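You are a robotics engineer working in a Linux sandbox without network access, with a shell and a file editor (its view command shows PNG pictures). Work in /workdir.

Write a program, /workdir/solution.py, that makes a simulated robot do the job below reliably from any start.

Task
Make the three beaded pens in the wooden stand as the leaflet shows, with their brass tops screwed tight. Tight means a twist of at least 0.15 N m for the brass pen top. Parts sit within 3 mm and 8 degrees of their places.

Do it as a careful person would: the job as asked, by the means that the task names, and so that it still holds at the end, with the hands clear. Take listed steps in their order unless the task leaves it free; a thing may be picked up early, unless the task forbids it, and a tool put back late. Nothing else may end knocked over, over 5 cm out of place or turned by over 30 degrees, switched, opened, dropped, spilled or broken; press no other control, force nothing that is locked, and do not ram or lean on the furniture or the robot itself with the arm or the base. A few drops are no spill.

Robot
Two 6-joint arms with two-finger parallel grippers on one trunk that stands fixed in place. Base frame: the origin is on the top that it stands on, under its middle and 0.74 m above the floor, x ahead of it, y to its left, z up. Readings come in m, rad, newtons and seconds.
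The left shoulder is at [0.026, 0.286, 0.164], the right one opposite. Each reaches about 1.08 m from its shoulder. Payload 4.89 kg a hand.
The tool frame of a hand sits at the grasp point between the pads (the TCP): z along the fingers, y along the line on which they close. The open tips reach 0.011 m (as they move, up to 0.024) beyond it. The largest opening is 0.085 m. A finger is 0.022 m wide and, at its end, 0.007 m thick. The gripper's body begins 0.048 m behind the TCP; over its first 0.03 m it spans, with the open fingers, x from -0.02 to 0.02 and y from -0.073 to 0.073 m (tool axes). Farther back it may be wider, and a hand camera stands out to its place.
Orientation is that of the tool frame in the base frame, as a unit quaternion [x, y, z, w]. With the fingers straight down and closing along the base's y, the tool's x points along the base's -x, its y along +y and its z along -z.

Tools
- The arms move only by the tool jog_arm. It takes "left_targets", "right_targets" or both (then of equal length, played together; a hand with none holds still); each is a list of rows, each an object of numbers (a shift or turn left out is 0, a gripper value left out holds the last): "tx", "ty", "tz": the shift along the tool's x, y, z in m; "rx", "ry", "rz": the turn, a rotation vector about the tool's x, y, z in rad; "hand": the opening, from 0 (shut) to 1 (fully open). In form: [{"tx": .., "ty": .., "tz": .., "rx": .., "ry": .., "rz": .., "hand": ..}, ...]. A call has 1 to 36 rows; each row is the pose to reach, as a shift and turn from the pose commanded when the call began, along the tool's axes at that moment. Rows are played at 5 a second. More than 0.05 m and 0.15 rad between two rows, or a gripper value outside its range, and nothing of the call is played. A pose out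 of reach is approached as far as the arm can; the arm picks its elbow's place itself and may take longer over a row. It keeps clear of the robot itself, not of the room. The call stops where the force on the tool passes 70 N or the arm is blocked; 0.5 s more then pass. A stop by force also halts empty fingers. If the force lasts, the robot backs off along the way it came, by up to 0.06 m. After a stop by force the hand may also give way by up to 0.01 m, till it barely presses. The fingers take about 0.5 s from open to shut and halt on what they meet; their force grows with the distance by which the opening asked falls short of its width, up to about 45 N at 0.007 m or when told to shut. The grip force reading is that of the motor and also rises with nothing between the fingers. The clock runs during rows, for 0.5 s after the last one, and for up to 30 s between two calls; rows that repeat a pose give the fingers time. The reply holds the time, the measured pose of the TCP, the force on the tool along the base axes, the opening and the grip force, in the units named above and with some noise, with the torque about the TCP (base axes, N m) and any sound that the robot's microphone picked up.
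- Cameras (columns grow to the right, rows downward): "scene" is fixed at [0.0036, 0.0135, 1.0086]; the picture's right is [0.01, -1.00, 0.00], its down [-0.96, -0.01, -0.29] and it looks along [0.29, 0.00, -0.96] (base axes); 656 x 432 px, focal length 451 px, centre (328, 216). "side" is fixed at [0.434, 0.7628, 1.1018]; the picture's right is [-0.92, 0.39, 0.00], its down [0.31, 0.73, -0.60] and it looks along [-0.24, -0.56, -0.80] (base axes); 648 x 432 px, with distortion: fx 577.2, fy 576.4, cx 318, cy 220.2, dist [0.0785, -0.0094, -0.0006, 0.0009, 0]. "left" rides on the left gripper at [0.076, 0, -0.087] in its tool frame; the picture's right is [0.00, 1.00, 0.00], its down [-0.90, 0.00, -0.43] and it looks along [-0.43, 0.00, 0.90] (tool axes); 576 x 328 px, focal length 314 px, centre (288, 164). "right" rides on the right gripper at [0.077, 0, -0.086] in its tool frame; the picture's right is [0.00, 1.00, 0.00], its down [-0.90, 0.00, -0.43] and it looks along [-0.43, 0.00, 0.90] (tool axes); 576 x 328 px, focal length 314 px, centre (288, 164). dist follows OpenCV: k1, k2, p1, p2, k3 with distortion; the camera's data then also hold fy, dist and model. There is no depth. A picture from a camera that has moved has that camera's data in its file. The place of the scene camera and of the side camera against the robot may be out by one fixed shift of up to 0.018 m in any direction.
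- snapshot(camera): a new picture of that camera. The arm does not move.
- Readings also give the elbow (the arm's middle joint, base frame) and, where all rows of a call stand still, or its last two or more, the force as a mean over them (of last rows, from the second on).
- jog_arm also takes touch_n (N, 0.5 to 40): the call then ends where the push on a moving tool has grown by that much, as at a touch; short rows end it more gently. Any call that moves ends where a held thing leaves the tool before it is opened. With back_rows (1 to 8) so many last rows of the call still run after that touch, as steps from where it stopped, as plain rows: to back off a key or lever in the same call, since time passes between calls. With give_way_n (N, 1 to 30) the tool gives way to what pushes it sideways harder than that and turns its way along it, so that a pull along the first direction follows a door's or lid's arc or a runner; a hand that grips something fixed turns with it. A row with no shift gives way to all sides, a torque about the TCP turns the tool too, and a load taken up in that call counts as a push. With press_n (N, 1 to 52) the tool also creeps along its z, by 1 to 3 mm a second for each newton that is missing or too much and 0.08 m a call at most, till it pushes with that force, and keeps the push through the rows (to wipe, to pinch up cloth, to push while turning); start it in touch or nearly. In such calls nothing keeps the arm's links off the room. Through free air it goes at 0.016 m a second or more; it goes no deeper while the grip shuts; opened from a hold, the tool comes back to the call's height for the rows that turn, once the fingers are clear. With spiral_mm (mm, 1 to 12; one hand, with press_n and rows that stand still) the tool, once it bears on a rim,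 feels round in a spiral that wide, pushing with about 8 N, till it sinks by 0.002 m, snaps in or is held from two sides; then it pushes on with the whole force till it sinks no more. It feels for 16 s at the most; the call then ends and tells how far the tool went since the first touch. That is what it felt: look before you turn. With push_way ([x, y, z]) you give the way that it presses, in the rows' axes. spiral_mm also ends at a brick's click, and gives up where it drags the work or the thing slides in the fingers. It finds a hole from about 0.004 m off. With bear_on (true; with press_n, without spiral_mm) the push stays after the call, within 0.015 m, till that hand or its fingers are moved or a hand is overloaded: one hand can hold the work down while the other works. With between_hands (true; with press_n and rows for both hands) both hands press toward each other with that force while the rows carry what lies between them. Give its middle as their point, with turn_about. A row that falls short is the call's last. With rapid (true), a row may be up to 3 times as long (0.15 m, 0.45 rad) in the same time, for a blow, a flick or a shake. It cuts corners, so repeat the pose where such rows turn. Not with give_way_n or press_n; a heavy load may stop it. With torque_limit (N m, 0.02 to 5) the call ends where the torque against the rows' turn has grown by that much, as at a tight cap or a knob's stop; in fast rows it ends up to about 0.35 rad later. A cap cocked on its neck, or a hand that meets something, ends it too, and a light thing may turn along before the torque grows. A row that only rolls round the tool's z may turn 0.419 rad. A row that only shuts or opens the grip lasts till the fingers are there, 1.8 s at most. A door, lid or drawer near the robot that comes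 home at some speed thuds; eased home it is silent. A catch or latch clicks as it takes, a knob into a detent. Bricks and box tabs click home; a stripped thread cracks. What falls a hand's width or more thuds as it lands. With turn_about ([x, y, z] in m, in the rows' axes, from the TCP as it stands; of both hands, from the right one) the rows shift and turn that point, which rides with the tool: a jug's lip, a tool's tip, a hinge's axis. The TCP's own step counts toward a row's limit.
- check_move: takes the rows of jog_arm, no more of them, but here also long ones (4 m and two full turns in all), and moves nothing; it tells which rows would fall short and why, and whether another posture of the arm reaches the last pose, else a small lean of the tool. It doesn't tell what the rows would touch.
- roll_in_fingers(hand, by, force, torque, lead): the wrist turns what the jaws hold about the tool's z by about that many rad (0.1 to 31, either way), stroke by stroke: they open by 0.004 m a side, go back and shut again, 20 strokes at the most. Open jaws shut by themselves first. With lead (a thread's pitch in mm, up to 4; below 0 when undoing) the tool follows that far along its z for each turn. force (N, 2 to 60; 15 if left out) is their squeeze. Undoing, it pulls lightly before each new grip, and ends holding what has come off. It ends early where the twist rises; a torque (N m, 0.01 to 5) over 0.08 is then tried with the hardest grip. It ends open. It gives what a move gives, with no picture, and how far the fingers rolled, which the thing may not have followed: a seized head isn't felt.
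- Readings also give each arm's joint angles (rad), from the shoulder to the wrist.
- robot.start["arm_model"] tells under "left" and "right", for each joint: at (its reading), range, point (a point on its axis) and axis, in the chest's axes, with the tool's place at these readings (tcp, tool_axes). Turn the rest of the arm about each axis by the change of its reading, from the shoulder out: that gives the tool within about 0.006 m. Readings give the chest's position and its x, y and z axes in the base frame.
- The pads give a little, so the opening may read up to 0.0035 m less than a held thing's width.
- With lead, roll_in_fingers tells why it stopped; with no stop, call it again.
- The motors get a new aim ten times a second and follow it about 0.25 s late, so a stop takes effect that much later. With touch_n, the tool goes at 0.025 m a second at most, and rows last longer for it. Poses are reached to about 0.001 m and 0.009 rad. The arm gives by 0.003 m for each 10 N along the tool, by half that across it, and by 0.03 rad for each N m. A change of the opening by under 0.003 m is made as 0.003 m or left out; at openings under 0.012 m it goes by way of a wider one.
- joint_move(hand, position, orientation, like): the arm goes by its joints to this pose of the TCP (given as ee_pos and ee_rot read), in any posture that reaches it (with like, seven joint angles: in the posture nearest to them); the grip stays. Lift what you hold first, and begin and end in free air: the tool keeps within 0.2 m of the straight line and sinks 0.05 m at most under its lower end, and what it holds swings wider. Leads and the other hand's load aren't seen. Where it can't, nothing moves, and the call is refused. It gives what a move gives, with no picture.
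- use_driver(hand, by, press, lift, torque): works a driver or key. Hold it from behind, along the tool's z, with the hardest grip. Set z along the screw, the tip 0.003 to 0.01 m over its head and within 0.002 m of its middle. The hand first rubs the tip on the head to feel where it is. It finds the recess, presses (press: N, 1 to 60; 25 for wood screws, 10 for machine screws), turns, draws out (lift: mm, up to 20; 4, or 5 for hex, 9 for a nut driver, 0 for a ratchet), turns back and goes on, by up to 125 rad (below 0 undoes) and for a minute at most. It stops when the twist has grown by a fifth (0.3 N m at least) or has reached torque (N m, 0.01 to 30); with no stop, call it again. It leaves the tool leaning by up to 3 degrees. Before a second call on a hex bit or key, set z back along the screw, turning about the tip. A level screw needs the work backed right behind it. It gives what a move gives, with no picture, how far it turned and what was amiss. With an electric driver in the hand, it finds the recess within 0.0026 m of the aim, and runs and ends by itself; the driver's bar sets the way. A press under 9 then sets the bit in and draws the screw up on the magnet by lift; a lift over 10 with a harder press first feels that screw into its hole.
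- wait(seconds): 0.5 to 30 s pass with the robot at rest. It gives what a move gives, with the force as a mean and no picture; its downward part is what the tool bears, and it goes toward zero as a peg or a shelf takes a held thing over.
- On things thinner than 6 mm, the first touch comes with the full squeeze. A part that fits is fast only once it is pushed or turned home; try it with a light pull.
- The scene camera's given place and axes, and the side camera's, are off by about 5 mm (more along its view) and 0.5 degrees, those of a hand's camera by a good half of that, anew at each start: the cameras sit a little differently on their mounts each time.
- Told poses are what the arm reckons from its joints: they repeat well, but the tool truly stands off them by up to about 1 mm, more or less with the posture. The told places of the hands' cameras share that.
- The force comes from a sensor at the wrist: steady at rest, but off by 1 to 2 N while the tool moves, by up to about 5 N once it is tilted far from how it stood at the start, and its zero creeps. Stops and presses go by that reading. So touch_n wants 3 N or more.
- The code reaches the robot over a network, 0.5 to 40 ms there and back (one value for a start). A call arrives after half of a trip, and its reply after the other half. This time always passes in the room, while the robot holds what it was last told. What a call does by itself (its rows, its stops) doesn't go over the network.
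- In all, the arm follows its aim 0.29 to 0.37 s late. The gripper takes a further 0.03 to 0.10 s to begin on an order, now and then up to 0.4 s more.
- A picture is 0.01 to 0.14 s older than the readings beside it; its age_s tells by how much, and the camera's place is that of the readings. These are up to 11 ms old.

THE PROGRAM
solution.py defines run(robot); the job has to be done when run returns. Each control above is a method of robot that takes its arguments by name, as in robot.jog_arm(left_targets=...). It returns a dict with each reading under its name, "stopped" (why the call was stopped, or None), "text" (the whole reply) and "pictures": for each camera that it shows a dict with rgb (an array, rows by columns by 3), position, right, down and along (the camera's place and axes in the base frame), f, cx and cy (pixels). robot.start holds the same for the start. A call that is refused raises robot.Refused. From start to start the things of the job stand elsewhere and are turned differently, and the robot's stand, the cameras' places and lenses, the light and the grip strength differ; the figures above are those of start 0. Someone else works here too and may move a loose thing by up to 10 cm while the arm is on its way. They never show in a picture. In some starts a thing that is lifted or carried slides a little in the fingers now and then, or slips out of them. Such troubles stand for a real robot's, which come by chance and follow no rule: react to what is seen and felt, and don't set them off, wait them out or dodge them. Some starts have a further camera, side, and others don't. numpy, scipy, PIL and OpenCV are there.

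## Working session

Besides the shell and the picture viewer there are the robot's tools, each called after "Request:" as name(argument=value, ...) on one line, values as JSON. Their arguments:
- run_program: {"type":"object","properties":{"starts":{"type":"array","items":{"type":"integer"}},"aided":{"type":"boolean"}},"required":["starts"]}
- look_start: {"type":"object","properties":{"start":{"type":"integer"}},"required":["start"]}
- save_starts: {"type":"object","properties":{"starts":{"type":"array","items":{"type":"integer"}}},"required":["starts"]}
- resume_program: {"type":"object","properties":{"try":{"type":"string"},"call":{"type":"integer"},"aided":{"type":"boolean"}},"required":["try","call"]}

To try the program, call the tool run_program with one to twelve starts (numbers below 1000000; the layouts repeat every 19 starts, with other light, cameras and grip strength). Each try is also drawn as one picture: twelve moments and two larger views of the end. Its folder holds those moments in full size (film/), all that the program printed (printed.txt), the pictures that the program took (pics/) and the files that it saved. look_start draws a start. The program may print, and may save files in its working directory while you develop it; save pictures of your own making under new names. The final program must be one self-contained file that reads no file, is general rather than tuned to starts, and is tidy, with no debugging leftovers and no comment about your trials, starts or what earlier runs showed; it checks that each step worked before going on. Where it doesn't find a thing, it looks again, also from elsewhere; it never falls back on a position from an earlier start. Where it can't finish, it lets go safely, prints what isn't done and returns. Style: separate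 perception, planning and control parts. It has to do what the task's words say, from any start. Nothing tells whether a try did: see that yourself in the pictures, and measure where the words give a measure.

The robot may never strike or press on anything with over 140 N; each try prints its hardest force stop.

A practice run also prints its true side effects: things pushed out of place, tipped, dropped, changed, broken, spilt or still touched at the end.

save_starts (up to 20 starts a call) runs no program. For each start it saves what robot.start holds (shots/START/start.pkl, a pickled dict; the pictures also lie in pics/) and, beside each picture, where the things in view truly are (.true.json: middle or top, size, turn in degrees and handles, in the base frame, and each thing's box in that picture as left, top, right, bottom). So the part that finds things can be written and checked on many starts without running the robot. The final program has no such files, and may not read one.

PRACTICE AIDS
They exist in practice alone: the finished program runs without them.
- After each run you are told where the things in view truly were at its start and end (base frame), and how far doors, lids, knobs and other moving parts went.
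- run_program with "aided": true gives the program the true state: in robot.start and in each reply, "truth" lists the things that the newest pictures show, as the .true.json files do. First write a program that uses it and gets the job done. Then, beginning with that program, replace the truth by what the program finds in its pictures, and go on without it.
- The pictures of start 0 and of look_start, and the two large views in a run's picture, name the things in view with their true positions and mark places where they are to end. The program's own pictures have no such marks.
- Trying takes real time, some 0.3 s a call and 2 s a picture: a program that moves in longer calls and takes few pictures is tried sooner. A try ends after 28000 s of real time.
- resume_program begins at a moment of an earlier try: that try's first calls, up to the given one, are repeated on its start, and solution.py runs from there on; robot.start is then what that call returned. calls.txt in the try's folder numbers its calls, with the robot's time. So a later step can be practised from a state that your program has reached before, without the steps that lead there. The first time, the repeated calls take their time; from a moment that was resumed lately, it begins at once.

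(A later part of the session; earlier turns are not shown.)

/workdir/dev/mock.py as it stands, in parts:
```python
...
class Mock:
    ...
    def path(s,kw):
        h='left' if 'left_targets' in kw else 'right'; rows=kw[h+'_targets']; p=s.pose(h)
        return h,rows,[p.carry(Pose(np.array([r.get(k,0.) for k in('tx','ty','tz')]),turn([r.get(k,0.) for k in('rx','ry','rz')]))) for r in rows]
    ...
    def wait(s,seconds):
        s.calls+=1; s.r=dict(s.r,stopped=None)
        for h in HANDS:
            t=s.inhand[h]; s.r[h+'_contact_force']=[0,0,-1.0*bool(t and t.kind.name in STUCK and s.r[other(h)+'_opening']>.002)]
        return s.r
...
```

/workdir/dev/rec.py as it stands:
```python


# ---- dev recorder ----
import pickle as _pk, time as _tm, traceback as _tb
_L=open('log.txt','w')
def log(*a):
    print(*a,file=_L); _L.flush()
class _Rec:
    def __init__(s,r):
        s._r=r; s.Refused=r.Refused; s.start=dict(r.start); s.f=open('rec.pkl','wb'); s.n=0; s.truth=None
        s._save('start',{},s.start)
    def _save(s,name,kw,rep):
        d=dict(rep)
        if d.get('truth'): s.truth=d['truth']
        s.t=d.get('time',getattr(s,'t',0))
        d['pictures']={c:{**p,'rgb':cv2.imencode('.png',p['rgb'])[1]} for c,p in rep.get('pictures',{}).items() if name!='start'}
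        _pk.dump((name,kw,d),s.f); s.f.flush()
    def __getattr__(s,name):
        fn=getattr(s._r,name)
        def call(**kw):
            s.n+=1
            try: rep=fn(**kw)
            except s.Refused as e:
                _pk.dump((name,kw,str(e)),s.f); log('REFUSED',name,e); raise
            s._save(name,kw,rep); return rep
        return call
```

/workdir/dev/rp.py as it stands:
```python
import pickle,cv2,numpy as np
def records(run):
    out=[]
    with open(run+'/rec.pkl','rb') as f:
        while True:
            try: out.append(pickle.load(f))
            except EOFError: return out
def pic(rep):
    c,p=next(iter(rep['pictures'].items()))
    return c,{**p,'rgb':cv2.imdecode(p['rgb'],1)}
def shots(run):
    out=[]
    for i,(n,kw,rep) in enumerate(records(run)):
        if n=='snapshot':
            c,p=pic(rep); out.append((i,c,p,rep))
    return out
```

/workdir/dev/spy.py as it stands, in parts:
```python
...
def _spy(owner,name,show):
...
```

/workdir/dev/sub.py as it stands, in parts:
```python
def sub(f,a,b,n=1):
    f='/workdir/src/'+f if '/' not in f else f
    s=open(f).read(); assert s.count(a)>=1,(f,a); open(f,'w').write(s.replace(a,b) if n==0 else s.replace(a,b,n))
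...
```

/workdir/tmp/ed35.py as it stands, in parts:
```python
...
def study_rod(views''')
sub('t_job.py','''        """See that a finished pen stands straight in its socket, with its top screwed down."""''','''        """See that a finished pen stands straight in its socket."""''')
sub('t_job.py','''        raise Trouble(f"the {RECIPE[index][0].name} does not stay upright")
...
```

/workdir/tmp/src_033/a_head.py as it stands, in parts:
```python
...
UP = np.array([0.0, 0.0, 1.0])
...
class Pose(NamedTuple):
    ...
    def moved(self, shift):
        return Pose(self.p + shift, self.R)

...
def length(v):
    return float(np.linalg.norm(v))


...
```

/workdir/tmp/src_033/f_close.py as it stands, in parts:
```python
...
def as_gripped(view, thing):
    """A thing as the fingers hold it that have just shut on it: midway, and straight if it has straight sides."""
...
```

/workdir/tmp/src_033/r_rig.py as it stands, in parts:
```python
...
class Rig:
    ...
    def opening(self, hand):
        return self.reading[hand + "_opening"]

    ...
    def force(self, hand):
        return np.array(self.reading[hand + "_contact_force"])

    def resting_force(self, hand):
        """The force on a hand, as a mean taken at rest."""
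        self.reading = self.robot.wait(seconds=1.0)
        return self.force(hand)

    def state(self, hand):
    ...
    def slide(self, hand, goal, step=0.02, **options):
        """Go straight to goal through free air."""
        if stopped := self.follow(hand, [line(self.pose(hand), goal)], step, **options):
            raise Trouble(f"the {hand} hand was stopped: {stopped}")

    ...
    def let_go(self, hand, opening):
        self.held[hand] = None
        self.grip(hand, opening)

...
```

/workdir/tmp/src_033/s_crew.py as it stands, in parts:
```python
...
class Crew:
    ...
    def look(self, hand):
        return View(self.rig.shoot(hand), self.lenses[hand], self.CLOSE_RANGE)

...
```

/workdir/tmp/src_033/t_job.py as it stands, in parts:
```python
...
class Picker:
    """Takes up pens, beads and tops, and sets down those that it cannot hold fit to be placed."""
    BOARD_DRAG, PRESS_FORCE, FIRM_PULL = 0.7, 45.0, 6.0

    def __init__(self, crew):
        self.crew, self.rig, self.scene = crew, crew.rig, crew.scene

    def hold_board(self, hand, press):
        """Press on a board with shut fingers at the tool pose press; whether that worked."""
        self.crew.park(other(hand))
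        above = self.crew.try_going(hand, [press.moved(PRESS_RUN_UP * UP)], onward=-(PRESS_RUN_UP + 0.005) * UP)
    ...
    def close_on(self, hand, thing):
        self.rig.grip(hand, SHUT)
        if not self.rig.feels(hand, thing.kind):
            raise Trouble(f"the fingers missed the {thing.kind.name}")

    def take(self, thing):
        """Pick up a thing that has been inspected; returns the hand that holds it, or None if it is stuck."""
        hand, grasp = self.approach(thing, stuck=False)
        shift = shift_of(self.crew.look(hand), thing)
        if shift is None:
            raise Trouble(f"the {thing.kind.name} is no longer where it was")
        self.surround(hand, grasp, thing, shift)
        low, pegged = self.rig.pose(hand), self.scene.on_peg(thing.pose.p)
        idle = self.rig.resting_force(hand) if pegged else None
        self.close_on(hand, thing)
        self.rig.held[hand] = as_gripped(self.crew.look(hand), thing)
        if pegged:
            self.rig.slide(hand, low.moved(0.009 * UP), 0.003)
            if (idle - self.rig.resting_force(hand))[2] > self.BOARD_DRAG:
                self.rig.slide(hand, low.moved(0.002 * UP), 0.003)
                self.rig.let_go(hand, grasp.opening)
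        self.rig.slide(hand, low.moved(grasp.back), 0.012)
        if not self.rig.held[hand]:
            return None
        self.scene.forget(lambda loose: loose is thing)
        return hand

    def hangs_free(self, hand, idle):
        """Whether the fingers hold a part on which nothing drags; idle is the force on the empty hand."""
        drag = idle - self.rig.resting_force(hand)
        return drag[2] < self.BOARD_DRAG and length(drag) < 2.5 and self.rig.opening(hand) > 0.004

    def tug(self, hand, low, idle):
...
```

```bash
cd /workdir; cat tmp/wf2.py; cat dev/L dev/C dev/build.sh; cat dev/mock.py | head -150; ls; ls runs 2>/dev/null | tail -15
```

```text
import sys,re,glob; sys.path.insert(0,'/workdir/dev')
from rp import *
for r in sys.argv[1:]:
    R=records(r); L=open(r+'/log.txt').read().split('\n'); s=''; z0=None
    for l in L:
        m=re.search(r'#(\d+) t\d+ resting_force (\w+)',l)
        if m:
            n,h=int(m[1]),m[2]; d=R[n][2]
            k=n-1
            while not(isinstance(R[k][2],dict) and h+'_ee_pos' in R[k][2]) or abs(R[k][2][h+'_ee_pos'][2]-d[h+'_ee_pos'][2])<.002: k-=1
            up=R[k][2][h+'_ee_pos'][2]<d[h+'_ee_pos'][2]
            s+=' %s%.2f'%('^' if up else 'v',d[h+'_mean force'][2])
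        elif re.search(r' take (left|right|STUCK)',l) and s and s[-1]!='|': s+=' S|' if 'STUCK' in l else ' |'
        elif 'pull_off' in l: s+=' P|'
    print(r[5:],s)
#!/bin/bash
# dev/L run-dir-prefix : log without traceback frames
grep -v '^    \|^  File\|^Traceback' /workdir/runs/$1/log.txt | cut -c1-${2:-210}
#!/usr/bin/env python3
import sys,glob,re; sys.path.insert(0,'/workdir/dev')
from rp import *
r=records(glob.glob('/workdir/runs/'+sys.argv[1])[0]); a,b=map(int,sys.argv[2:4])
for i in range(a,min(b+1,len(r))):
    n,kw,rep=r[i]
    k={x:(y if 'targets' not in x else '%d rows last %s'%(len(y),{p:round(q,4) for p,q in y[-1].items() if abs(q)>5e-5})) for x,y in kw.items()}
    print('#%d'%i,n,k)
    if isinstance(rep,str): print('   REFUSED',rep); continue
    h='left' if 'left_targets' in kw else 'right'
    if n=='jog_arm': print('   t',rep['time'],rep[h+'_ee_pos'],'F',rep[h+'_contact_force'],'T',rep[h+'_torque'],'o',rep[h+'_opening'])
    if n!='snapshot':
        t=[l for l in rep['text'].split('\n') if not re.match(r'(time|left_|right_|chest |\w+ joints allow)',l) and l.strip()]
        if t: print('   ',' | '.join(t)[:420])
#!/bin/bash
# dev/build.sh [final]
cd /workdir
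if [ "$1" = final ]; then cat src/*.py > solution.py; else cat src/*.py dev/rec.py dev/spy.py $1 > solution.py; fi
python3 -c "import solution" && rm -rf __pycache__ log.txt
"""kinematic mock: runs the whole job on a true scene without physics or pictures. usage: mock.py [-j jitter] [-v] layouts..."""
import sys,time,traceback; sys.path.insert(0,'/workdir/tmp'); sys.path.insert(0,'/workdir/dev')
import lib, pl
from lib import *
G=vars(lib)
STUCK=[k.name for p in RECIPE for k in p[1:]] if '-s' in sys.argv else []
VERB='-v' in sys.argv; FALL='-f' in sys.argv
class FV:
    def __init__(s,shot,lens,depth=0): s.hand=shot.hand; s.shot=shot; s.camera=shot.hand.carry(Pose(CAMERA_PLACE,np.eye(3)))
    def hide(s,b): pass
    def without(s,b): return s
class Mock:
    class Refused(Exception): pass
    def __init__(s,d,world):
        s.w=world; s.start=d['start']; s.arms={h:Arm(h,s.start) for h in HANDS}; s.r=dict(s.start); s.calls=s.rows=s.no=s.pics=0; s.notes=[]; s.inhand={h:None for h in HANDS}
    def pose(s,h): return Pose(np.array(s.r[h+'_ee_pos'],float),Rotation.from_quat(s.r[h+'_ee_rot']).as_matrix())
    def path(s,kw):
        h='left' if 'left_targets' in kw else 'right'; rows=kw[h+'_targets']; p=s.pose(h)
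        return h,rows,[p.carry(Pose(np.array([r.get(k,0.) for k in('tx','ty','tz')]),turn([r.get(k,0.) for k in('rx','ry','rz')]))) for r in rows]
    def room(s,h,ob=Obstacles()): return Room(s.arms,h,HandState(ORIGIN,s.r[h+'_opening']),HandState(s.pose(other(h)),s.r[other(h)+'_opening']),ob)
    def check_move(s,**kw):
        h,rows,P=s.path(kw); s.calls+=1; g=s.room(h).gaps(P)[1]; bad=(g<min(0.013,g[0]-.001)).any(); s.no+=bad
        return {'text':'fall short' if bad else 'ok'}
    def wait(s,seconds):
        s.calls+=1; s.r=dict(s.r,stopped=None)
        for h in HANDS:
            t=s.inhand[h]; s.r[h+'_contact_force']=[0,0,-1.0*bool(t and t.kind.name in STUCK and s.r[other(h)+'_opening']>.002)]
        return s.r
    def snapshot(s,camera): s.calls+=1; s.pics+=1; return {'pictures':{camera:None}}
    def jog_arm(s,**kw):
        h,rows,P=s.path(kw); s.calls+=1; s.rows+=len(rows)+2.5
        assert len(rows)<=36
        for a,b in zip([s.pose(h)]+P,P):
            t=turn_between(a.R,b.R); roll=length(t[:2])<1e-3 and length(a.p-b.p)<.002
            if length(a.p-b.p)>.05 or length(t)>(.419 if roll else .15): s.notes.append('STEP')
        g=s.room(h).gaps(P)[1].min()
        if g<.008: s.notes.append('robot%.0f@%d'%(g*1000,s.calls))
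        s.r=dict(s.r); s.r[h+'_ee_pos']=P[-1].p; s.r[h+'_ee_rot']=Rotation.from_matrix(P[-1].R).as_quat()
        q=s.arms[h].joints(P[-1:])[0]; s.r[h+'_joint angles']=list(q)
        for r in rows:
            if 'hand' in r:
                o=r['hand']*MAX_OPENING
                if o==0 and P[-1].p[2]<.09 and abs(P[-1].R[2,2])<.9 and not any(length(t.pose.p-P[-1].to_base([0,0,.018]))<.02 or t.kind.shape is BARREL for t in s.w.loose) and len(s.w.loose)>0: pass
                elif o==0:
                    c=P[-1].to_base([0,0,.018]); dist=lambda t:min(length(t.pose.to_base(UP*z*(t.kind.shape is BARREL))-c) for z in (-.01,.01,.03)); near=[t for t in s.w.loose if dist(t)<.03]
                    if near:
                        t=min(near,key=dist); s.w.loose.remove(t); o=t.kind.shape.width; s.inhand[h]=Thing(t.kind,P[-1].inverse().carry(t.pose))
                    else: o=.016 if c[2]>.12 else .01
                elif s.inhand[h]:
                    t=s.inhand[h]; s.inhand[h]=None; T=Thing(t.kind,P[-1].carry(t.pose))
                    if T.pose.p[2]<.035:
                        M[0].notes.append('sd%.0f'%np.degrees(T.tilt))
                        if T.kind.name in STUCK: M[0].notes.pop()
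                        if T.tilt<.6 or (T.tilt>2.6 and T.kind is not BRASS_TOP): T.pose=Pose(T.pose.p,np.eye(3))
                        s.w.loose.append(T)
                s.r[h+'_opening']=o
        s.r['stopped']=None; s.r[h+'_contact_force']=[0,0,kw.get('press_n',0)]
        if VERB: print('  ',s.calls,h,len(rows),(P[-1].p*1000).round(),'yaw %.0f'%np.degrees(bearing(-P[-1].R[:,0])),'%.0f'%(1000*s.r[h+'_opening']))
        return s.r
M=[None]
def take_in(sc,views):
    w=M[0].w; sc.leaflet,sc.stand,sc.boards=w.leaflet,w.stand,w.boards
    sc.loose=[Thing(t.kind,t.pose if t.kind.shape is BARREL else Pose(t.pose.p,np.eye(3))) for t in w.loose if t.kind in sc.wanted()]
def study(views,kind,place):
    t=min((t for t in M[0].w.loose if t.kind==kind),key=lambda t:length(t.pose.p-place)); return Fit(t.pose,50,50)
G.update(View=FV,calibrate=lambda s:None,study_loose=lambda v,t:study(v,t.kind,t.pose.p),fit_held_part=lambda v,h,s:Fit(h.pose,50,50),mouth_seen=lambda *a:True,shift_of=lambda *a:np.zeros(3),
  study_held=lambda v,h:Fit(h.pose,50,50),study_rod=lambda v,so,st:Pose(np.array([*so[:2],SEATED_PEN_HEIGHT]),np.eye(3)),last_in_place=lambda *a:True,beads_in_place=lambda *a:True,
  study_top=lambda v,so,st:Pose(np.array([*so[:2],.149]),np.eye(3)),barrel_aside=lambda *a:np.zeros(3))
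Scene.take_in=take_in; Scene.mask=Scene.confirm_stand=Scene.refine_around=lambda *a:None; Scene.spot=lambda *a:[]
def screw(s,hand,start,span):
    s.rig.jog(hand,[{"rz":float(m)} for m in np.linspace(0,span,int(span/.36)+2)]); M[0].notes.append('s%.1f'%span); return .2
Tightener.screw=screw
_fa=Rig.feel_along
def fa(s,hand,start,way,st,*a):
    if s.opening(hand)==0: st=[(PRESS_RUN_UP,.005)]; M[0].notes.append('P')
    return _fa(s,hand,start,way,st,*a)
Rig.feel_along=fa
_T=Trouble.__init__
def tinit(s,m): _T(s,m); M[0].notes.append('['+m+'@%d]'%M[0].calls)
Trouble.__init__=tinit
_det=Room.detours
def det(s,a,b):
    M[0].notes.append('D')
    for x in _det(s,a,b): M[0].notes[-1]+='+'; yield x
Room.detours=det
def jitter(w,rng,arms):
    """move some loose beads/tops (and the stand) by up to 10 cm"""
    def far(): 
        a=rng.uniform(0,7); return heading(a)*rng.uniform(.04,.1)
    def ok(p,r,skip):
        ob=obstacles_of(w,skip,False); ob.rods+=TRUNK.rods+[(a.base*[1,1,0],a.base,.09) for a in arms.values()]
        ob.boxes+=[(b.pose,BOARD_HALF) for b in w.boards]+[(w.leaflet.moved([.1,0,0]),np.array([.1,.22,.1]))]
        return ob.gaps(np.array([[*p,r]]))[0]>.008 and p[0]>.1
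    for t in list(w.loose):
        if t.kind.shape is BARREL and FALL and rng.random()<.7:
            for _ in range(200):
                p=np.array([rng.uniform(.2,.45),rng.uniform(-.3,.3),.005]); a=heading(rng.uniform(0,7))
                if all(ok(p+a*z,.002,[t]) for z in np.linspace(-.044,.09,12)): t.pose=Pose(p,leaning(a)); break
            continue
        if t.kind.shape is BARREL or rng.random()>.5: continue
        for _ in range(20):
            p=(t.pose.p+far())*[1,1,0]+UP*t.kind.shape.half
            if ok(p,.012,[t]): t.pose=Pose(p,turn_z(rng.uniform(0,7))@turn([rng.choice([0,*t.kind.shape.lies_at]) if FALL and t.kind.shape in (TOP,ROUND) else 0,0,0])); t.pose=t.pose.at_height(t.kind.shape.reach(t.pose.R,-UP)); break
if __name__=='__main__':
    args=[a for a in sys.argv[1:] if a[0]!='-']
    for a in args:
        k,_,seed=a.partition(':'); k=int(k); d=pl.D[k]; d['k']=k; w=pl.true_scene(d)
        M[0]=m=Mock(d,w); t0=time.time()
        if seed: jitter(w,np.random.default_rng(int(seed)*100+k),m.arms)
        try: run(m)
        except Exception: traceback.print_exc()
        print(a,'calls',m.calls,'pics',m.pics,'t %.0f'%(m.rows/5),'no',m.no,'cpu %.0f'%(time.time()-t0),' '.join(m.notes)[:700],flush=True)
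dev
pics
runs
shots
solution.py
src
start0
tmp
032_start44
032_start49
032_start6
033_start114
033_start115
033_start116
033_start117
033_start118
033_start119
033_start120
033_start121
033_start122
033_start125
033_start127
033_start130
```

```bash
cd /workdir; python3 tmp/wf2.py runs/033_start*; cat dev/spy.py; cat dev/rp.py
```

```text
033_start114  v0.36 ^0.03 | v0.57 ^-0.09 S| v0.23 ^-0.01 ^0.10 P| v0.53 ^0.08 |
033_start115  v0.61 ^-0.17 S| v-0.46 ^-0.66 ^-0.59 P| v-0.16 ^-0.87 S| v0.50 ^-0.35 ^0.04 ^-0.32 ^-0.32 ^-0.20 ^0.32 ^0.19 P| v-0.29 ^-0.34 | v1.13 ^0.06 S| v1.24 ^0.23 ^0.64 P|
033_start116  v0.59 ^-0.86 S| v0.47 ^-0.64 ^-0.85 ^-0.72 ^-1.03 ^-0.32 ^-0.22 P| v0.56 ^-0.83 S| v-0.06 ^-0.86 ^-0.64 ^-0.42 P| v1.43 ^0.72 | v1.09 ^0.70 | v1.05 ^0.95 |
033_start117  v0.55 ^0.06 S| v0.52 ^0.17 ^0.12 P| v0.40 ^-0.61 | v0.67 ^0.48 | v0.42 ^-0.25 | v0.47 ^0.15 |
033_start118  v0.21 ^-0.74 S| v-0.71 ^-1.24 ^-1.30 P| v0.06 ^-0.73 | v-1.19 ^-1.54 | v-0.63 ^-1.43 S| v0.01 ^-0.74 ^-0.76 P| v-0.70 ^-1.58 S| v-0.40 ^-1.07 ^-0.92 ^-0.93 ^-0.97 ^-0.78 ^-0.82 P| v-0.68 ^-1.29 |
033_start119  v0.22 ^0.00 | v1.23 ^-0.12 S| v-0.21 ^-0.39 ^-0.49 P| v1.01 ^0.40 | v0.95 ^0.41 S| v1.59 ^0.47 S| v0.50 ^0.94 |
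033_start120  v0.93 ^-0.13 ^-3.91 ^-0.03 P| v0.14 ^-0.24 | v-0.04 ^-0.61 | v0.78 ^0.11 |
033_start121  v0.20 ^-0.11 | v0.12 ^-0.17 | v0.13 ^-0.70 S| v1.60 ^0.67 ^0.21 ^0.43 P| v-0.76 ^-0.71 | v1.40 ^0.67 |
033_start122  v0.59 ^0.24 | v0.36 ^-0.22 | v0.88 ^0.49 |
033_start125  v0.52 ^0.16 | v0.46 ^0.06 | v0.45 ^0.15 ^1.16 ^-0.02 ^0.06 P| v0.26 ^-0.03 | v-0.03 ^-18.39 P|
033_start127  v0.86 ^0.93 | v1.23 ^0.97 | v1.27 ^0.41 | v1.18 ^0.71 |
033_start130  v0.81 ^-0.12 S| v0.99 ^-0.32 ^-0.39 ^-0.62 ^-0.60 ^-0.13 ^-0.53 ^-0.47 ^0.21 ^-0.17 P| v-0.32 ^-1.00 | v0.37 ^-0.57 S| v0.72 ^0.33 ^0.28 P| v1.85 ^0.47 S| v1.60 ^0.55 ^0.15 ^0.47 ^0.64 ^0.21 ^0.29 ^0.93 ^0.51 ^0.67 ^0.26 ^0.62 ^0.55 ^0.26 ^0.43 P| v1.55 ^0.76 S| v1.80 ^0.75 ^0.72 ^1.00 ^1.12 ^1.26 ^1.19 ^1.20 P|
# ---- dev spy: logs results of perception and steps ----
def _mm(v): return '['+' '.join('%.1f'%(1000*x) for x in v)+']'
_R=[None]
def _truth(kind,near):
    r=_R[0]
    if not r or not r.truth: return None
    nm='top' if kind.shape is TOP else (('blue' if kind.colour=='navy' else kind.colour)+' beadable' if kind.shape is BARREL else kind.name)
    c=[t for t in r.truth if nm in t['name']]
    if not c: return None
    return min(c,key=lambda t:length(np.array(t['centre'])-near))
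def _err(kind,pose,up=0):
    p=pose.to_base(UP*(0.0235 if kind.shape is BARREL else 0))
    t=_truth(kind,p)
    return '' if t is None else ' ERR'+_mm(p-t['centre'])+' ttilt %s'%t.get('tilt')
def _fit(f): return '%s tilt %.1f sup %.2f hits %.0f'%(_mm(f.pose.p),np.degrees(angle_between(f.pose.R[:,2],UP)),f.support,f.hits)
def _spy(owner,name,show):
    fn=owner[name] if isinstance(owner,dict) else getattr(owner,name)
    def w(*a,**k):
        try: r=fn(*a,**k)
        except Trouble as e:
            if not getattr(e,'_l',0): log('  #%d t%.0f %s TROUBLE %s'%(_R[0].n,_R[0].t,name,e)); e._l=1
            raise
        try: s=show(r,*a,**k)
        except Exception as e: s='spyfail %r'%e
        if s is not None: log('  #%d t%.0f %s %s'%(_R[0].n,_R[0].t,name,s))
        return r
    if isinstance(owner,dict): owner[name]=w
    else: setattr(owner,name,w)
_G=globals()
_spy(_G,'study_part',lambda f,v,k,*a:'%s n%d %s%s'%(k.name,len(v),_fit(f),_err(k,f.pose)))
for _n in ('study_standing_pen','study_lying_pen'): _spy(_G,_n,lambda f,v,k,*a:'%s %s%s'%(k.name,_fit(f),_err(k,f.pose)))
_spy(_G,'as_gripped',lambda h,v,t:_mm(h.pose.p)+' size_err'+_mm(h.size_error)+_err(h.kind,v.hand.carry(h.pose)))
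_spy(_G,'shift_of',lambda r,v,t:'None' if r is None else _mm(r)+_err(t.kind,t.pose.moved(r)))
_spy(_G,'study_held',lambda f,v,h:'was %s now %s%s'%(_mm(h.pose.p),_fit(f),_err(h.kind,v.hand.carry(f.pose))))
_spy(_G,'study_last',lambda r,v,so,st,*a:'%s n%d %s%s'%(st[-1].name,len(v),_fit(r[0]),_err(st[-1],r[0].pose)))
_spy(_G,'study_rod',lambda r,v,so,st:'None' if r is None else 'tip '+_mm(r.to_base(PEN_END*UP))+_err(st[0],r))
_spy(_G,'fit_stand',lambda f,v,g:_fit(f)+' d'+_mm(f.pose.p-g.p))
_spy(_G,'barrel_aside',lambda r,*a:'None' if r is None else _mm(r))
_spy(_G,'reaches',lambda r,ar,sc,th,*a:'%s %d'%(th.kind.name,len(r))+(' %s cost %.1f'%(r[0].hand,r[0].grasp.cost) if r else ''))
_spy(Scene,'take_in',lambda r,s,v:'%d views; '%len(v)+', '.join('%s %s'%(t.kind.name,_mm(t.pose.p[:2])) for t in s.loose))
_spy(Rig,'feel_along',lambda r,s,h,p,w,st,*a:'%s went %.1f of %.1f z %.1f off %s F %s %s'%(h,r*1000,st[-1][0]*1000,1000*s.pose(h).p[2],_mm((s.pose(h).p-p.p-r*w)@p.R[:,:2]),s.reading[h+'_contact_force'],(s.reading['stopped'] or '')[:18]))
_spy(Rig,'agrees',lambda r,*a:None if r else 'NO')
_spy(Picker,'take',lambda r,s,t,*a,**k:r and '%s opening %.1f'%(r,1000*s.rig.opening(r)) or 'STUCK')
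_spy(Tightener,'spin',lambda r,s,h,a:None if r else 'stopped (span %.1f) z %.1f'%(a,1000*s.rig.pose(h).p[2]))
_spy(Tightener,'wring',lambda r,s,h,*a:'%.3f'%r)
_spy(Fitter,'add',lambda r,s,i:'DONE %s cpu %.0f'%(s.scene.stacks[i][-1].name,_tm.process_time()))
_spy(Tightener,'tighten',lambda r,s,i:'DONE %d'%i)
_spy(Tightener,'straighten',lambda r,s,i:'DONE %d'%i)
_spy(Tightener,'confirm',lambda r,s,i:'DONE %d'%i)
_spy(Tightener,'hold_barrel',lambda r,s,i:'%s span %.1f'%(r.holder,r.yaws[0]-r.yaws[1]))
_spy(Crew,'recount',lambda r,s,i:'%d -> %d'%(i,len(s.scene.stacks[i])))
_spy(Picker,'set_down',lambda *a:'')
_spy(Job,'regroup',lambda *a:'')
_spy(Crew,'survey',lambda *a,**k:None)
_spy(Rig,'jog',lambda r,s,h,rows,**k:'STOP '+s.reading['text'].split('\n')[-1][:200]+' | '+str(r)[:150] if (r and not k) or 'out of reach' in s.reading['text'] or 'heard' in s.reading['text'] else None)
_spy(Room,'detours',lambda *a:'')
_run=run
def run(robot):
    _R[0]=_Rec(robot)
    try: _run(_R[0])
    except Exception: log(_tb.format_exc()); print(_tb.format_exc()[-300:])
    log('END calls %d t %.0f'%(_R[0].n,_R[0].t))
_spy(Rig,'resting_force',lambda r,s,h:'%s %s z %.1f op %.1f'%(h,r,1000*s.pose(h).p[2],1000*s.opening(h)))
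_spy(Rig,'bear_down',lambda r,s,h,f:'%s F %s z %.1f %s'%(h,s.reading[h+'_contact_force'],1000*s.pose(h).p[2],s.reading['stopped']))
_spy(Picker,'pull_off',lambda r,*a:'CAME' if r else 'STILL STUCK')
_spy(Scene,'seems_stuck',lambda r,s,t:'%s %s mouth off %.1f z %.1f tilt %.0f'%(r,t.kind.name,1000*s.off_peg(t.pose.to_base(-t.kind.shape.half*UP)),1000*t.pose.p[2],np.degrees(t.tilt)) if t.kind.shape is not BARREL and s.on_peg(t.pose.p) else None)
import pickle,cv2,numpy as np
def records(run):
    out=[]
    with open(run+'/rec.pkl','rb') as f:
        while True:
            try: out.append(pickle.load(f))
            except EOFError: return out
def pic(rep):
    c,p=next(iter(rep['pictures'].items()))
    return c,{**p,'rgb':cv2.imdecode(p['rgb'],1)}
def shots(run):
    out=[]
    for i,(n,kw,rep) in enumerate(records(run)):
        if n=='snapshot':
            c,p=pic(rep); out.append((i,c,p,rep))
    return out
```

```bash
cd /workdir; cat dev/sub.py; python3 - <<'E'
import sys; sys.path.insert(0,'dev')
from sub import *
sub('src/r_rig.py','''        self.reading = self.robot.wait(seconds=1.0)
        return self.force(hand)
''','''        self.reading = self.robot.wait(seconds=1.0)
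        return np.array(self.reading.get(hand + "_mean force", self.force(hand)))
''')
E
python3 - <<'E'
import sys; sys.path.insert(0,'/workdir/dev')
from rp import *
R=records('/workdir/runs/033_start130')
for n,kw,rep in R:
    if n=='wait': print({k:v for k,v in rep.items() if 'force' in k}); print(rep['text'][-600:]); break
E
grep -n "seems_stuck" runs/033_start*/log.txt | awk '{print $5,$(NF-4)}' | sort | uniq -c | head -50; grep -n -A8 "def seems_stuck" src/g_scene.py
```

```text
def sub(f,a,b,n=1):
    f='/workdir/src/'+f if '/' not in f else f
    s=open(f).read(); assert s.count(a)>=1,(f,a); open(f,'w').write(s.replace(a,b) if n==0 else s.replace(a,b,n))
def cut(f,a,b,new):
    """replace from marker a up to (not including) marker b"""
    f='/workdir/src/'+f if '/' not in f else f
    s=open(f).read(); i=s.index(a); j=s.index(b,i+1) if b else len(s); open(f,'w').write(s[:i]+new+s[j:])
{'left_contact_force': [-0.1, 0.0, -0.4], 'left_mean force': [-0.17, -0.15, -0.45], 'left_finger_force': 0.0, 'right_contact_force': [0.2, 0.6, 1.0], 'right_mean force': [0.25, 0.33, 0.81], 'right_finger_force': 0.0}

left_finger_force: 0.0
left_joint angles: [0.291, 0.005, 0.0, 0.927, 0.932, 1.566, 0.295]
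left_elbow: [0.06, 0.4129, 0.5889]
right_ee_pos: [0.1995, 0.2808, 0.0387]
right_ee_rot: [0.885, -0.466, 0.001, -0.002]
right_contact_force: [0.2, 0.6, 1.0]
right_mean force: [0.25, 0.33, 0.81]
right_torque: [-0.1, 0.03, 0.03]
right_opening: 0.0256
right_finger_force: 0.0
right_joint angles: [1.187, 0.691, 0.0, 1.447, 2.142, 1.573, -0.984]
right_elbow: [0.1549, -0.1659, 0.491]
chest position: [0.0, -0.0, 0.1638]
chest axes: [[1.0, 0.0, 0.0], [0.0, 1.0, 0.0], [0.0, 0.0, 1.0]]
head pan, tilt: [0.159, 1.157]
      3 False 0.1
      6 False 0.2
      6 False 0.3
      7 False 0.4
      6 False 0.5
      4 False 0.6
      4 False 0.7
      1 False 0.8
      5 False 0.9
      4 False 1.0
      3 False 1.1
      1 False 1.7
      1 True 3.7
      1 True 4.1
      1 True 4.5
70:    def seems_stuck(self, thing):
71-        """Whether a part sits up on a peg, but not as it would with the pin loose in its hole."""
72-        shape, place = thing.kind.shape, thing.pose.p
73-        if shape is BARREL or not self.on_peg(place) or place[2] < COLLAR_HEIGHT + shape.half - 0.002:
74-            return False
75-        return self.off_peg(thing.pose.to_base(-shape.half * UP)) > PEG_PLAY or not thing.upright
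76-
77-    def board_near(self, place):
78-        return min(self.boards, key=lambda board: length(board.pose.p - place))
```

```bash
cd /workdir; python3 - <<'E'
import sys; sys.path.insert(0,'dev')
from sub import *
sub('r_rig.py','''np.array(self.reading.get(hand + "_mean force", self.force(hand)))''','''np.array(self.reading[hand + "_mean force"])''')
sub('t_job.py','''    def take(self, thing):
''','''    def weigh(self, hand, low):
        """The weight on a hand just above the tool pose low; the sensor's zero depends on the last move."""
        self.rig.slide(hand, low.moved(0.009 * UP), 0.003)
        return -self.rig.resting_force(hand)[2]

    def take(self, thing):
''')
sub('t_job.py','''        idle = self.rig.resting_force(hand) if pegged else None
        self.close_on(hand, thing)
        self.rig.held[hand] = as_gripped(self.crew.look(hand), thing)
        if pegged:
            self.rig.slide(hand, low.moved(0.009 * UP), 0.003)
            if (idle - self.rig.resting_force(hand))[2] > self.BOARD_DRAG:
                self.rig.slide(hand, low.moved(0.002 * UP), 0.003)
                self.rig.let_go(hand, grasp.opening)
''','''        if pegged:
            tare = self.weigh(hand, low)
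            self.rig.slide(hand, low, 0.003)
        self.close_on(hand, thing)
        self.rig.held[hand] = as_gripped(self.crew.look(hand), thing)
        if pegged and self.weigh(hand, low) - tare > self.BOARD_DRAG:
            self.rig.slide(hand, low.moved(0.002 * UP), 0.003)
            self.rig.let_go(hand, grasp.opening)
''')
sub('t_job.py','''        drag = idle - self.rig.resting_force(hand)
        return drag[2] < self.BOARD_DRAG and length(drag) < 2.5 and self.rig.opening(hand) > 0.004
''','''        return length(idle - self.rig.resting_force(hand)) < self.LEAST_DRAG and self.rig.opening(hand) > 0.004
''')
sub('t_job.py','''    BOARD_DRAG, PRESS_FORCE, FIRM_PULL = 0.7, 45.0, 6.0''','''    BOARD_DRAG, LEAST_DRAG, FIRM_PULL, PRESS_FORCE = 0.7, 2.5, 6.0, 45.0''')
sub('dev/mock.py','''s.r[h+'_contact_force']=[0,0,-1.0*bool(''','''s.r[h+'_contact_force']=s.r[h+'_mean force']=[0,0,-1.0*bool(''')
E
cat >> dev/spy.py <<'E'
_spy(Picker,'weigh',lambda r,*a:'%.2f'%r)
E
grep -n "PEG_PLAY" src/*.py; cat src/a_head.py src/b_kit.py
```

```text
src/b_kit.py:84:PEG_PLAY = 0.0018
src/g_scene.py:75:        return self.off_peg(thing.pose.to_base(-shape.half * UP)) > PEG_PLAY or not thing.upright
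"""Make three beaded pens in the wooden stand and screw their brass tops tight.

The file has four parts: the kit and some geometry, perception (pictures to
poses), planning (poses to clear arm paths) and control (paths to robot calls,
and the steps of the job with their checks). Lengths are in m, angles in rad,
and poses are in the base frame unless a name says otherwise.
"""
import collections
import contextlib
import copy
import functools
import itertools
from dataclasses import dataclass, field
from typing import NamedTuple

import cv2
import numpy as np
from scipy import ndimage
from scipy.spatial.transform import Rotation

# =============================================================================
# Geometry
# =============================================================================

UP = np.array([0.0, 0.0, 1.0])
FINGERS_DOWN = np.diag([-1.0, 1.0, -1.0])
HANDS = ("left", "right")


class Trouble(Exception):
    """A step did not work out; the message says which."""


class NoWay(Trouble):
    """An arm cannot get to where it should go; it has not moved."""


class Pose(NamedTuple):
    p: np.ndarray
    R: np.ndarray

    def moved(self, shift):
        return Pose(self.p + shift, self.R)

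    def at_height(self, z):
        return Pose(np.array([self.p[0], self.p[1], z]), self.R)

    def to_base(self, local):
        return self.p + np.asarray(local) @ self.R.T

    def to_local(self, point):
        return (np.asarray(point) - self.p) @ self.R

    def carry(self, local):
        """The pose in the base frame of what has the pose local in this frame."""
        return Pose(self.to_base(local.p), self.R @ local.R)

    def inverse(self):
        return Pose(-self.p @ self.R, self.R.T)


ORIGIN = Pose(np.zeros(3), np.eye(3))


def upright_at(place):
    return Pose(np.array(place, float), np.eye(3))


def turn(vector):
    return Rotation.from_rotvec(vector).as_matrix()


def turn_z(angle):
    return turn([0.0, 0.0, angle])


def attitude(yaw, pitch=0.0):
    """Tool axes with the fingers down, leaning by pitch toward the heading yaw."""
    return turn_z(yaw) @ turn([0.0, -pitch, 0.0]) @ FINGERS_DOWN


def leaning(axis, start=UP):
    """The least turn that takes start to axis."""
    normal = np.cross(start, axis)
    return turn(normal / max(length(normal), 1e-12) * angle_between(start, axis))


def bearing(v):
    return float(np.arctan2(v[1], v[0]))


def heading(angle):
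    return np.array([np.cos(angle), np.sin(angle), 0.0])


def unit(v):
    return v / np.linalg.norm(v, axis=-1, keepdims=True)


def length(v):
    return float(np.linalg.norm(v))


def wrap(angle):
    return (angle + np.pi) % (2 * np.pi) - np.pi


def angle_between(a, b):
    return float(np.arccos(np.clip(unit(a) @ unit(b), -1, 1)))


def turn_between(Ra, Rb):
    return Rotation.from_matrix(Ra.T @ Rb).as_rotvec()


def other(hand):
    return HANDS[hand == "left"]


# =============================================================================
# The kit
# =============================================================================

def circle(radius, z, sides=24):
    angles = np.arange(sides) * 2 * np.pi / sides
    return np.column_stack([radius * np.cos(angles), radius * np.sin(angles), np.full(sides, z)])


def corners(half):
    return np.array(list(itertools.product((-1, 1), repeat=3))) * half


@dataclass(frozen=True)
class Shape:
    """A convex body of revolution about its z axis, around its middle, and the tilts at which it can lie."""
    profile: tuple
    width: float
    sides: int = 24
    open_ends: tuple = (1, -1)
    lies_at: tuple = (np.pi / 2,)

    @property
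    def points(self):
        return np.vstack([circle(r, z, self.sides) for r, z in self.profile])

    @property
    def radius(self):
        return max(r for r, _ in self.profile)

    @property
    def half(self):
        return max(z for _, z in self.profile)

    def reach(self, R, way):
        """How far the body, turned by R, stands out from its middle along way."""
        return float((self.points @ R.T @ way).max())


def in_mm(*profile):
    return tuple((r / 1000, z / 1000) for r, z in profile)


def mirrored(*profile):
    return in_mm(*profile, *((r, -z) for r, z in profile))


ROUND = Shape(mirrored((8.7, 0.3), (7.95, 3.1), (6.2, 5.8), (4.0, 8.0)), width=0.018, lies_at=(0.55, 1.15, 1.57))
DISC = Shape(mirrored((12.0, 2.3), (8.0, 4.2), (4.0, 5.0)), width=0.024)
FACETED = Shape(mirrored((11.2, 4.45), (8.0, 7.0)), width=0.020, sides=6)
TOP = Shape(in_mm((6.15, -8.25), (7.65, -6.7), (7.85, 3.5), (6.1, 6.8), (2.95, 8.25)), width=0.016,
            open_ends=(-1,), lies_at=(1.52, 2.15, 2.77))
BARREL = Shape(in_mm((5.0, -44.0), (5.0, 44.0)), width=0.010, open_ends=())
MOUTH_RADIUS = 0.0027


class Kind(NamedTuple):
    name: str
    colour: str
    shape: Shape


def bead(colour, form):
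    shape = {"round": ROUND, "disc": DISC, "faceted": FACETED}[form]
    return Kind(f"{colour} {form} bead", colour, shape)


def pen(colour):
    return Kind(f"{colour} pen", colour, BARREL)


BRASS_TOP = Kind("brass top", "brass", TOP)

# The stand, the boards that the kit comes on and the leaflet; their origins lie on the table.
STAND_HALF = np.array([0.100, 0.035, 0.020])
SOCKETS = np.array([[-0.065, 0, 0.041], [0, 0, 0.041], [0.065, 0, 0.041]])
RING_RADIUS = 0.011
PLATE, PLATE_HALF = np.array([0, -0.0295, 0.041]), np.array([0.030, 0.0035, 0.0005])
BOARD_HALF = np.array([0.080, 0.090, 0.004])
BEAD_PEGS = np.array(list(itertools.product((-0.055, 0, 0.055), (-0.06, 0, 0.06), [0])))
TOP_PEGS = np.array(list(itertools.product([-0.045], (-0.06, 0, 0.06), [0])))
PEN_HOLDERS = np.array(list(itertools.product([0.040], (-0.06, 0, 0.06), [0])))
COLLAR_HEIGHT, PIN_HEIGHT, HOLDER_HEIGHT = 0.013, 0.021, 0.033
PEG_PLAY = 0.0018
LEAFLET_SHEET = Pose(np.array([0.0743, 0.0, 0.1356]), turn([0.0, np.pi / 6, 0.0]))
LEAFLET_HALF = np.array([0.001, 0.210, 0.1485])
WALL_BEHIND_LEAFLET = 0.20
TABLE_SIZE = (0.78, 1.40)

# A pen from the middle of its barrel: its point, the shoulder that the beads rest on, the end of its rod.
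PEN_POINT, PEN_SHOULDER, PEN_END = -0.044, 0.044, 0.091
PEN_PAINT = (-0.032, 0.040)
ROD_RADIUS = 0.0012
SEATED_PEN_HEIGHT = 0.052
ROD_END_HEIGHT = SEATED_PEN_HEIGHT + PEN_END

# How far the rod reaches into a top that rests on it and into one that is screwed home, and the thread's pitch.
TOP_RESTS_BY, TOP_SEATS_BY = 0.002, 0.006
THREAD_PITCH = 0.00065
TIGHT_TWIST = 0.15

# The leaflet: the pens from left to right, seen from the stand's brass plate, and their parts from below.
RECIPE = (
    (pen("gold"), bead("red", "round"), bead("white", "disc"), bead("green", "faceted"), BRASS_TOP),
    (pen("pink"), bead("teal", "faceted"), bead("blue", "round"), bead("orange", "disc"), BRASS_TOP),
    (pen("navy"), bead("yellow", "disc"), bead("purple", "faceted"), bead("pink", "round"), BRASS_TOP))
```

```bash
cd /workdir; for s in 117 120 125 130; do echo "== $s"; dev/L 033_start$s 170 | grep -n -B7 -A3 "TROUBLE" | cut -c1-170 | head -60; done
```

```text
== 117
267-  #581 t969 feel_along left went 29.7 of 32.0 z 28.0 off [0.2 0.4] F [0.9, -0.6, 0.4] stopped in row 15 
268-  #583 t972 set_down 
269-  #583 t972 reaches brass top 435 right cost 1.0
270-  #592 t988 study_part brass top n2 [355.2 -20.1 7.4] tilt 2.9 sup 0.68 hits 50
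271-  #592 t988 reaches brass top 861 right cost 0.0
272-  #595 t991 shift_of [0.2 -0.3 0.0]
273-  #597 t995 feel_along right went 34.0 of 34.0 z 26.2 off [-0.0 -0.5] F [-1.6, 0.4, 0.4] 
274:  #598 t996 take TROUBLE the fingers missed the brass top
275-  #625 t1029 fit_stand [247.9 10.2 0.0] tilt 0.0 sup 0.57 hits 199 d[-4.1 -1.8 0.0]
276-  #625 t1029 take_in 6 views; brass top [354.0 -20.0]
277-  #631 t1040 fit_stand [247.9 10.2 0.0] tilt 0.0 sup 0.43 hits 172 d[0.1 -0.0 0.0]
== 120
50-  #137 t248 feel_along left went 19.6 of 20.1 z 34.6 off [-0.2 -0.3] F [0.6, -0.2, 0.5] 
51-  #140 t252 resting_force left [-4.6  1.4  1.5] z 43.5 op 17.7
52-  #142 t256 bear_down right F [-4.3, -0.9, 44.1] z 33.8 None
53-  #143 t258 feel_along left went 8.8 of 9.6 z 34.9 off [-0.3 0.5] F [0.2, -0.4, 0.2] 
54-  #149 t266 resting_force left [ 0.5 -0.3 -0.1] z 52.5 op 17.2
55-  #151 t269 bear_down right F [-0.1, -3.9, 45.6] z 33.8 None
56-  #152 t272 feel_along left went 17.2 of 17.7 z 34.6 off [-0.5 0.2] F [1.1, -0.3, 0.1] 
57:  #153 t273 pull_off TROUBLE the fingers missed the red round bead
58-  #181 t313 fit_stand [335.7 -26.0 0.0] tilt 0.0 sup 0.70 hits 216 d[-0.3 -2.0 0.0]
59-  #181 t313 take_in 6 views; red round bead [340.0 264.0], white disc bead [402.0 176.0], green faceted bead [456.0 92.0], brass top [358.0 -326.0], brass top [326.0 -
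60-  #187 t327 fit_stand [336.3 -26.9 0.0] tilt 0.0 sup 0.51 hits 207 d[0.7 -0.9 0.0]
== 125
242-  #519 t875 bear_down right F [-2.2, 2.1, 42.2] z 30.6 None
243-  #523 t886 feel_along left went 34.2 of 34.0 z 34.1 off [-0.6 -0.1] F [0.2, -0.1, 0.0] 
244-  #524 t887 resting_force left [ 0.2  0.  -0.1] z 34.1 op 26.9
245-  #531 t896 resting_force left [  4.4   0.2 -18. ] z 46.8 op 16.0
246-  #533 t900 bear_down right F [-2.8, 1.9, 45.8] z 30.4 None
247-  #534 t902 feel_along left went 4.5 of 13.0 z 42.6 off [-2.1 0.0] F [0.4, 0.0, 0.1] 
248-  #534 t902 pull_off STILL STUCK
249:  #536 t907 add TROUBLE the brass top does not come off its peg
250-  #561 t939 fit_stand [342.9 -93.3 0.0] tilt 0.0 sup 0.61 hits 180 d[-1.1 -1.3 0.0]
251-  #561 t939 take_in 6 views; brass top [290.0 -320.0]
252-  #567 t950 fit_stand [342.7 -93.0 0.0] tilt 0.0 sup 0.51 hits 171 d[-0.2 0.4 0.0]
== 130
83-  #190 t340 feel_along right went 9.3 of 9.5 z 35.4 off [-0.4 -0.6] F [0.2, -0.3, 0.7] 
84-  #193 t343 resting_force right [0.4 0.  0.6] z 44.1 op 16.8
85-  #194 t345 feel_along right went 3.7 of 4.0 z 44.4 off [-0.3 0.0] F [0.2, 0.2, -0.2] 
86-  #195 t347 resting_force right [ 0.3  0.2 -0.2] z 44.3 op 16.8
87-  #197 t350 bear_down left F [-4.5, 12.2, 44.9] z 30.6 None
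88-  #198 t351 feel_along right went 0.0 of 9.3 z 44.5 off [0.1 4.2] F [-0.7, -1.3, 0.1] stopped in row 2 (
89-  #198 t351 pull_off STILL STUCK
90:  #200 t356 add TROUBLE the red round bead does not come off its peg
91-  #227 t393 fit_stand [194.0 -31.6 0.0] tilt 0.0 sup 0.66 hits 211 d[-2.0 0.4 0.0]
92-  #227 t393 take_in 6 views; red round bead [190.0 260.0], white disc bead [254.0 220.0], white disc bead [-28.0 -40.0], white disc bead [-22.0 40.0], white disc bead 
93-  #233 t407 fit_stand [193.5 -32.2 0.0] tilt 0.0 sup 0.49 hits 201 d[-0.6 -0.6 0.0]
--
121-  #281 t502 study_rod tip [132.1 -10.4 143.0]
122-  #284 t510 feel_along left went 51.0 of 52.5 z 121.7 off [0.2 0.3] F [0.8, -0.7, 0.6] stopped in row 22 
123-  #287 t513 study_last red round bead n1 [131.9 -10.5 104.0] tilt 0.0 sup 0.86 hits 24
124-  #287 t513 add DONE red round bead cpu 84
125-  #287 t513 reaches teal faceted bead 334 left cost 2.6
126-  #294 t524 study_part teal faceted bead n2 [112.5 88.4 8.8] tilt 0.7 sup 0.42 hits 49
127-  #297 t529 study_part teal faceted bead n3 [112.6 88.5 8.8] tilt 0.6 sup 0.27 hits 49
128:  #297 t529 add TROUBLE the teal faceted bead was not found
129-  #321 t555 fit_stand [195.5 -32.0 0.0] tilt 0.0 sup 0.63 hits 163 d[-0.5 0.0 0.0]
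130-  #321 t555 take_in 6 views; white disc bead [256.0 220.0], white disc bead [548.0 236.0], green faceted bead [94.0 270.0], brass top [230.0 -270.0], brass top [164.0
131-  #327 t569 fit_stand [194.0 -32.0 0.0] tilt 0.0 sup 0.49 hits 220 d[-1.4 -0.0 0.0]
--
313-  #672 t1188 resting_force right [0.2 0.  0.1] z 43.2 op 22.8
314-  #674 t1192 bear_down left F [-6.3, 5.9, 44.3] z 30.5 None
315-  #675 t1193 feel_along right went 9.2 of 9.2 z 34.1 off [-0.3 0.2] F [0.1, 0.5, 1.8] 
316-  #678 t1197 resting_force right [0.3 0.7 0.1] z 43.3 op 22.8
317-  #680 t1201 bear_down left F [-6.4, 5.9, 44.4] z 30.5 None
318-  #681 t1202 feel_along right went 9.0 of 9.3 z 34.4 off [0.3 -1.2] F [0.5, 0.4, 1.6] 
319-  #681 t1202 pull_off STILL STUCK
320:  #683 t1208 add TROUBLE the orange disc bead does not come off its peg
321-  #710 t1243 fit_stand [194.8 -32.3 0.0] tilt 0.0 sup 0.53 hits 173 d[-1.2 -0.3 0.0]
322-  #710 t1243 take_in 6 views; brass top [164.0 -190.0], brass top [56.0 -232.0], brass top [230.0 -270.0], orange disc bead [256.0 278.0], pink round bead [216.0 222.
323-  #716 t1254 fit_stand [193.9 -31.7 0.0] tilt 0.0 sup 0.45 hits 209 d[-0.9 0.6 0.0]
--
364-  #787 t1386 feel_along right went 9.2 of 9.5 z 34.2 off [-0.4 0.4] F [0.3, 1.0, 1.7] 
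365-  #790 t1390 resting_force right [0.9 0.9 1.3] z 43.2 op 22.8
366-  #791 t1392 feel_along right went 3.7 of 4.0 z 43.3 off [-0.4 0.0] F [0.5, 0.3, 1.2] 
367-  #792 t1394 resting_force right [0.4 0.6 1.2] z 43.3 op 22.8
368-  #794 t1397 bear_down left F [-8.2, 8.8, 45.0] z 30.5 None
369-  #795 t1398 feel_along right went 1.9 of 9.6 z 41.6 off [-0.4 0.1] F [0.1, 0.3, 1.3] stopped in row 4 (
370-  #795 t1398 pull_off STILL STUCK
371:  #797 t1403 add TROUBLE the orange disc bead does not come off its peg
372-  #860 t1487 fit_stand [194.3 -31.8 0.0] tilt 0.0 sup 0.52 hits 677 d[-1.7 0.2 0.0]
373-  #860 t1487 take_in 18 views; brass top [54.0 -232.0], brass top [162.0 -188.0], brass top [228.0 -270.0], orange disc bead [242.0 282.0], pink round bead [216.0 222
374-  #868 t1506 fit_stand [195.1 -31.6 0.0] tilt 0.0 sup 0.50 hits 229 d[0.8 0.2 0.0]
```

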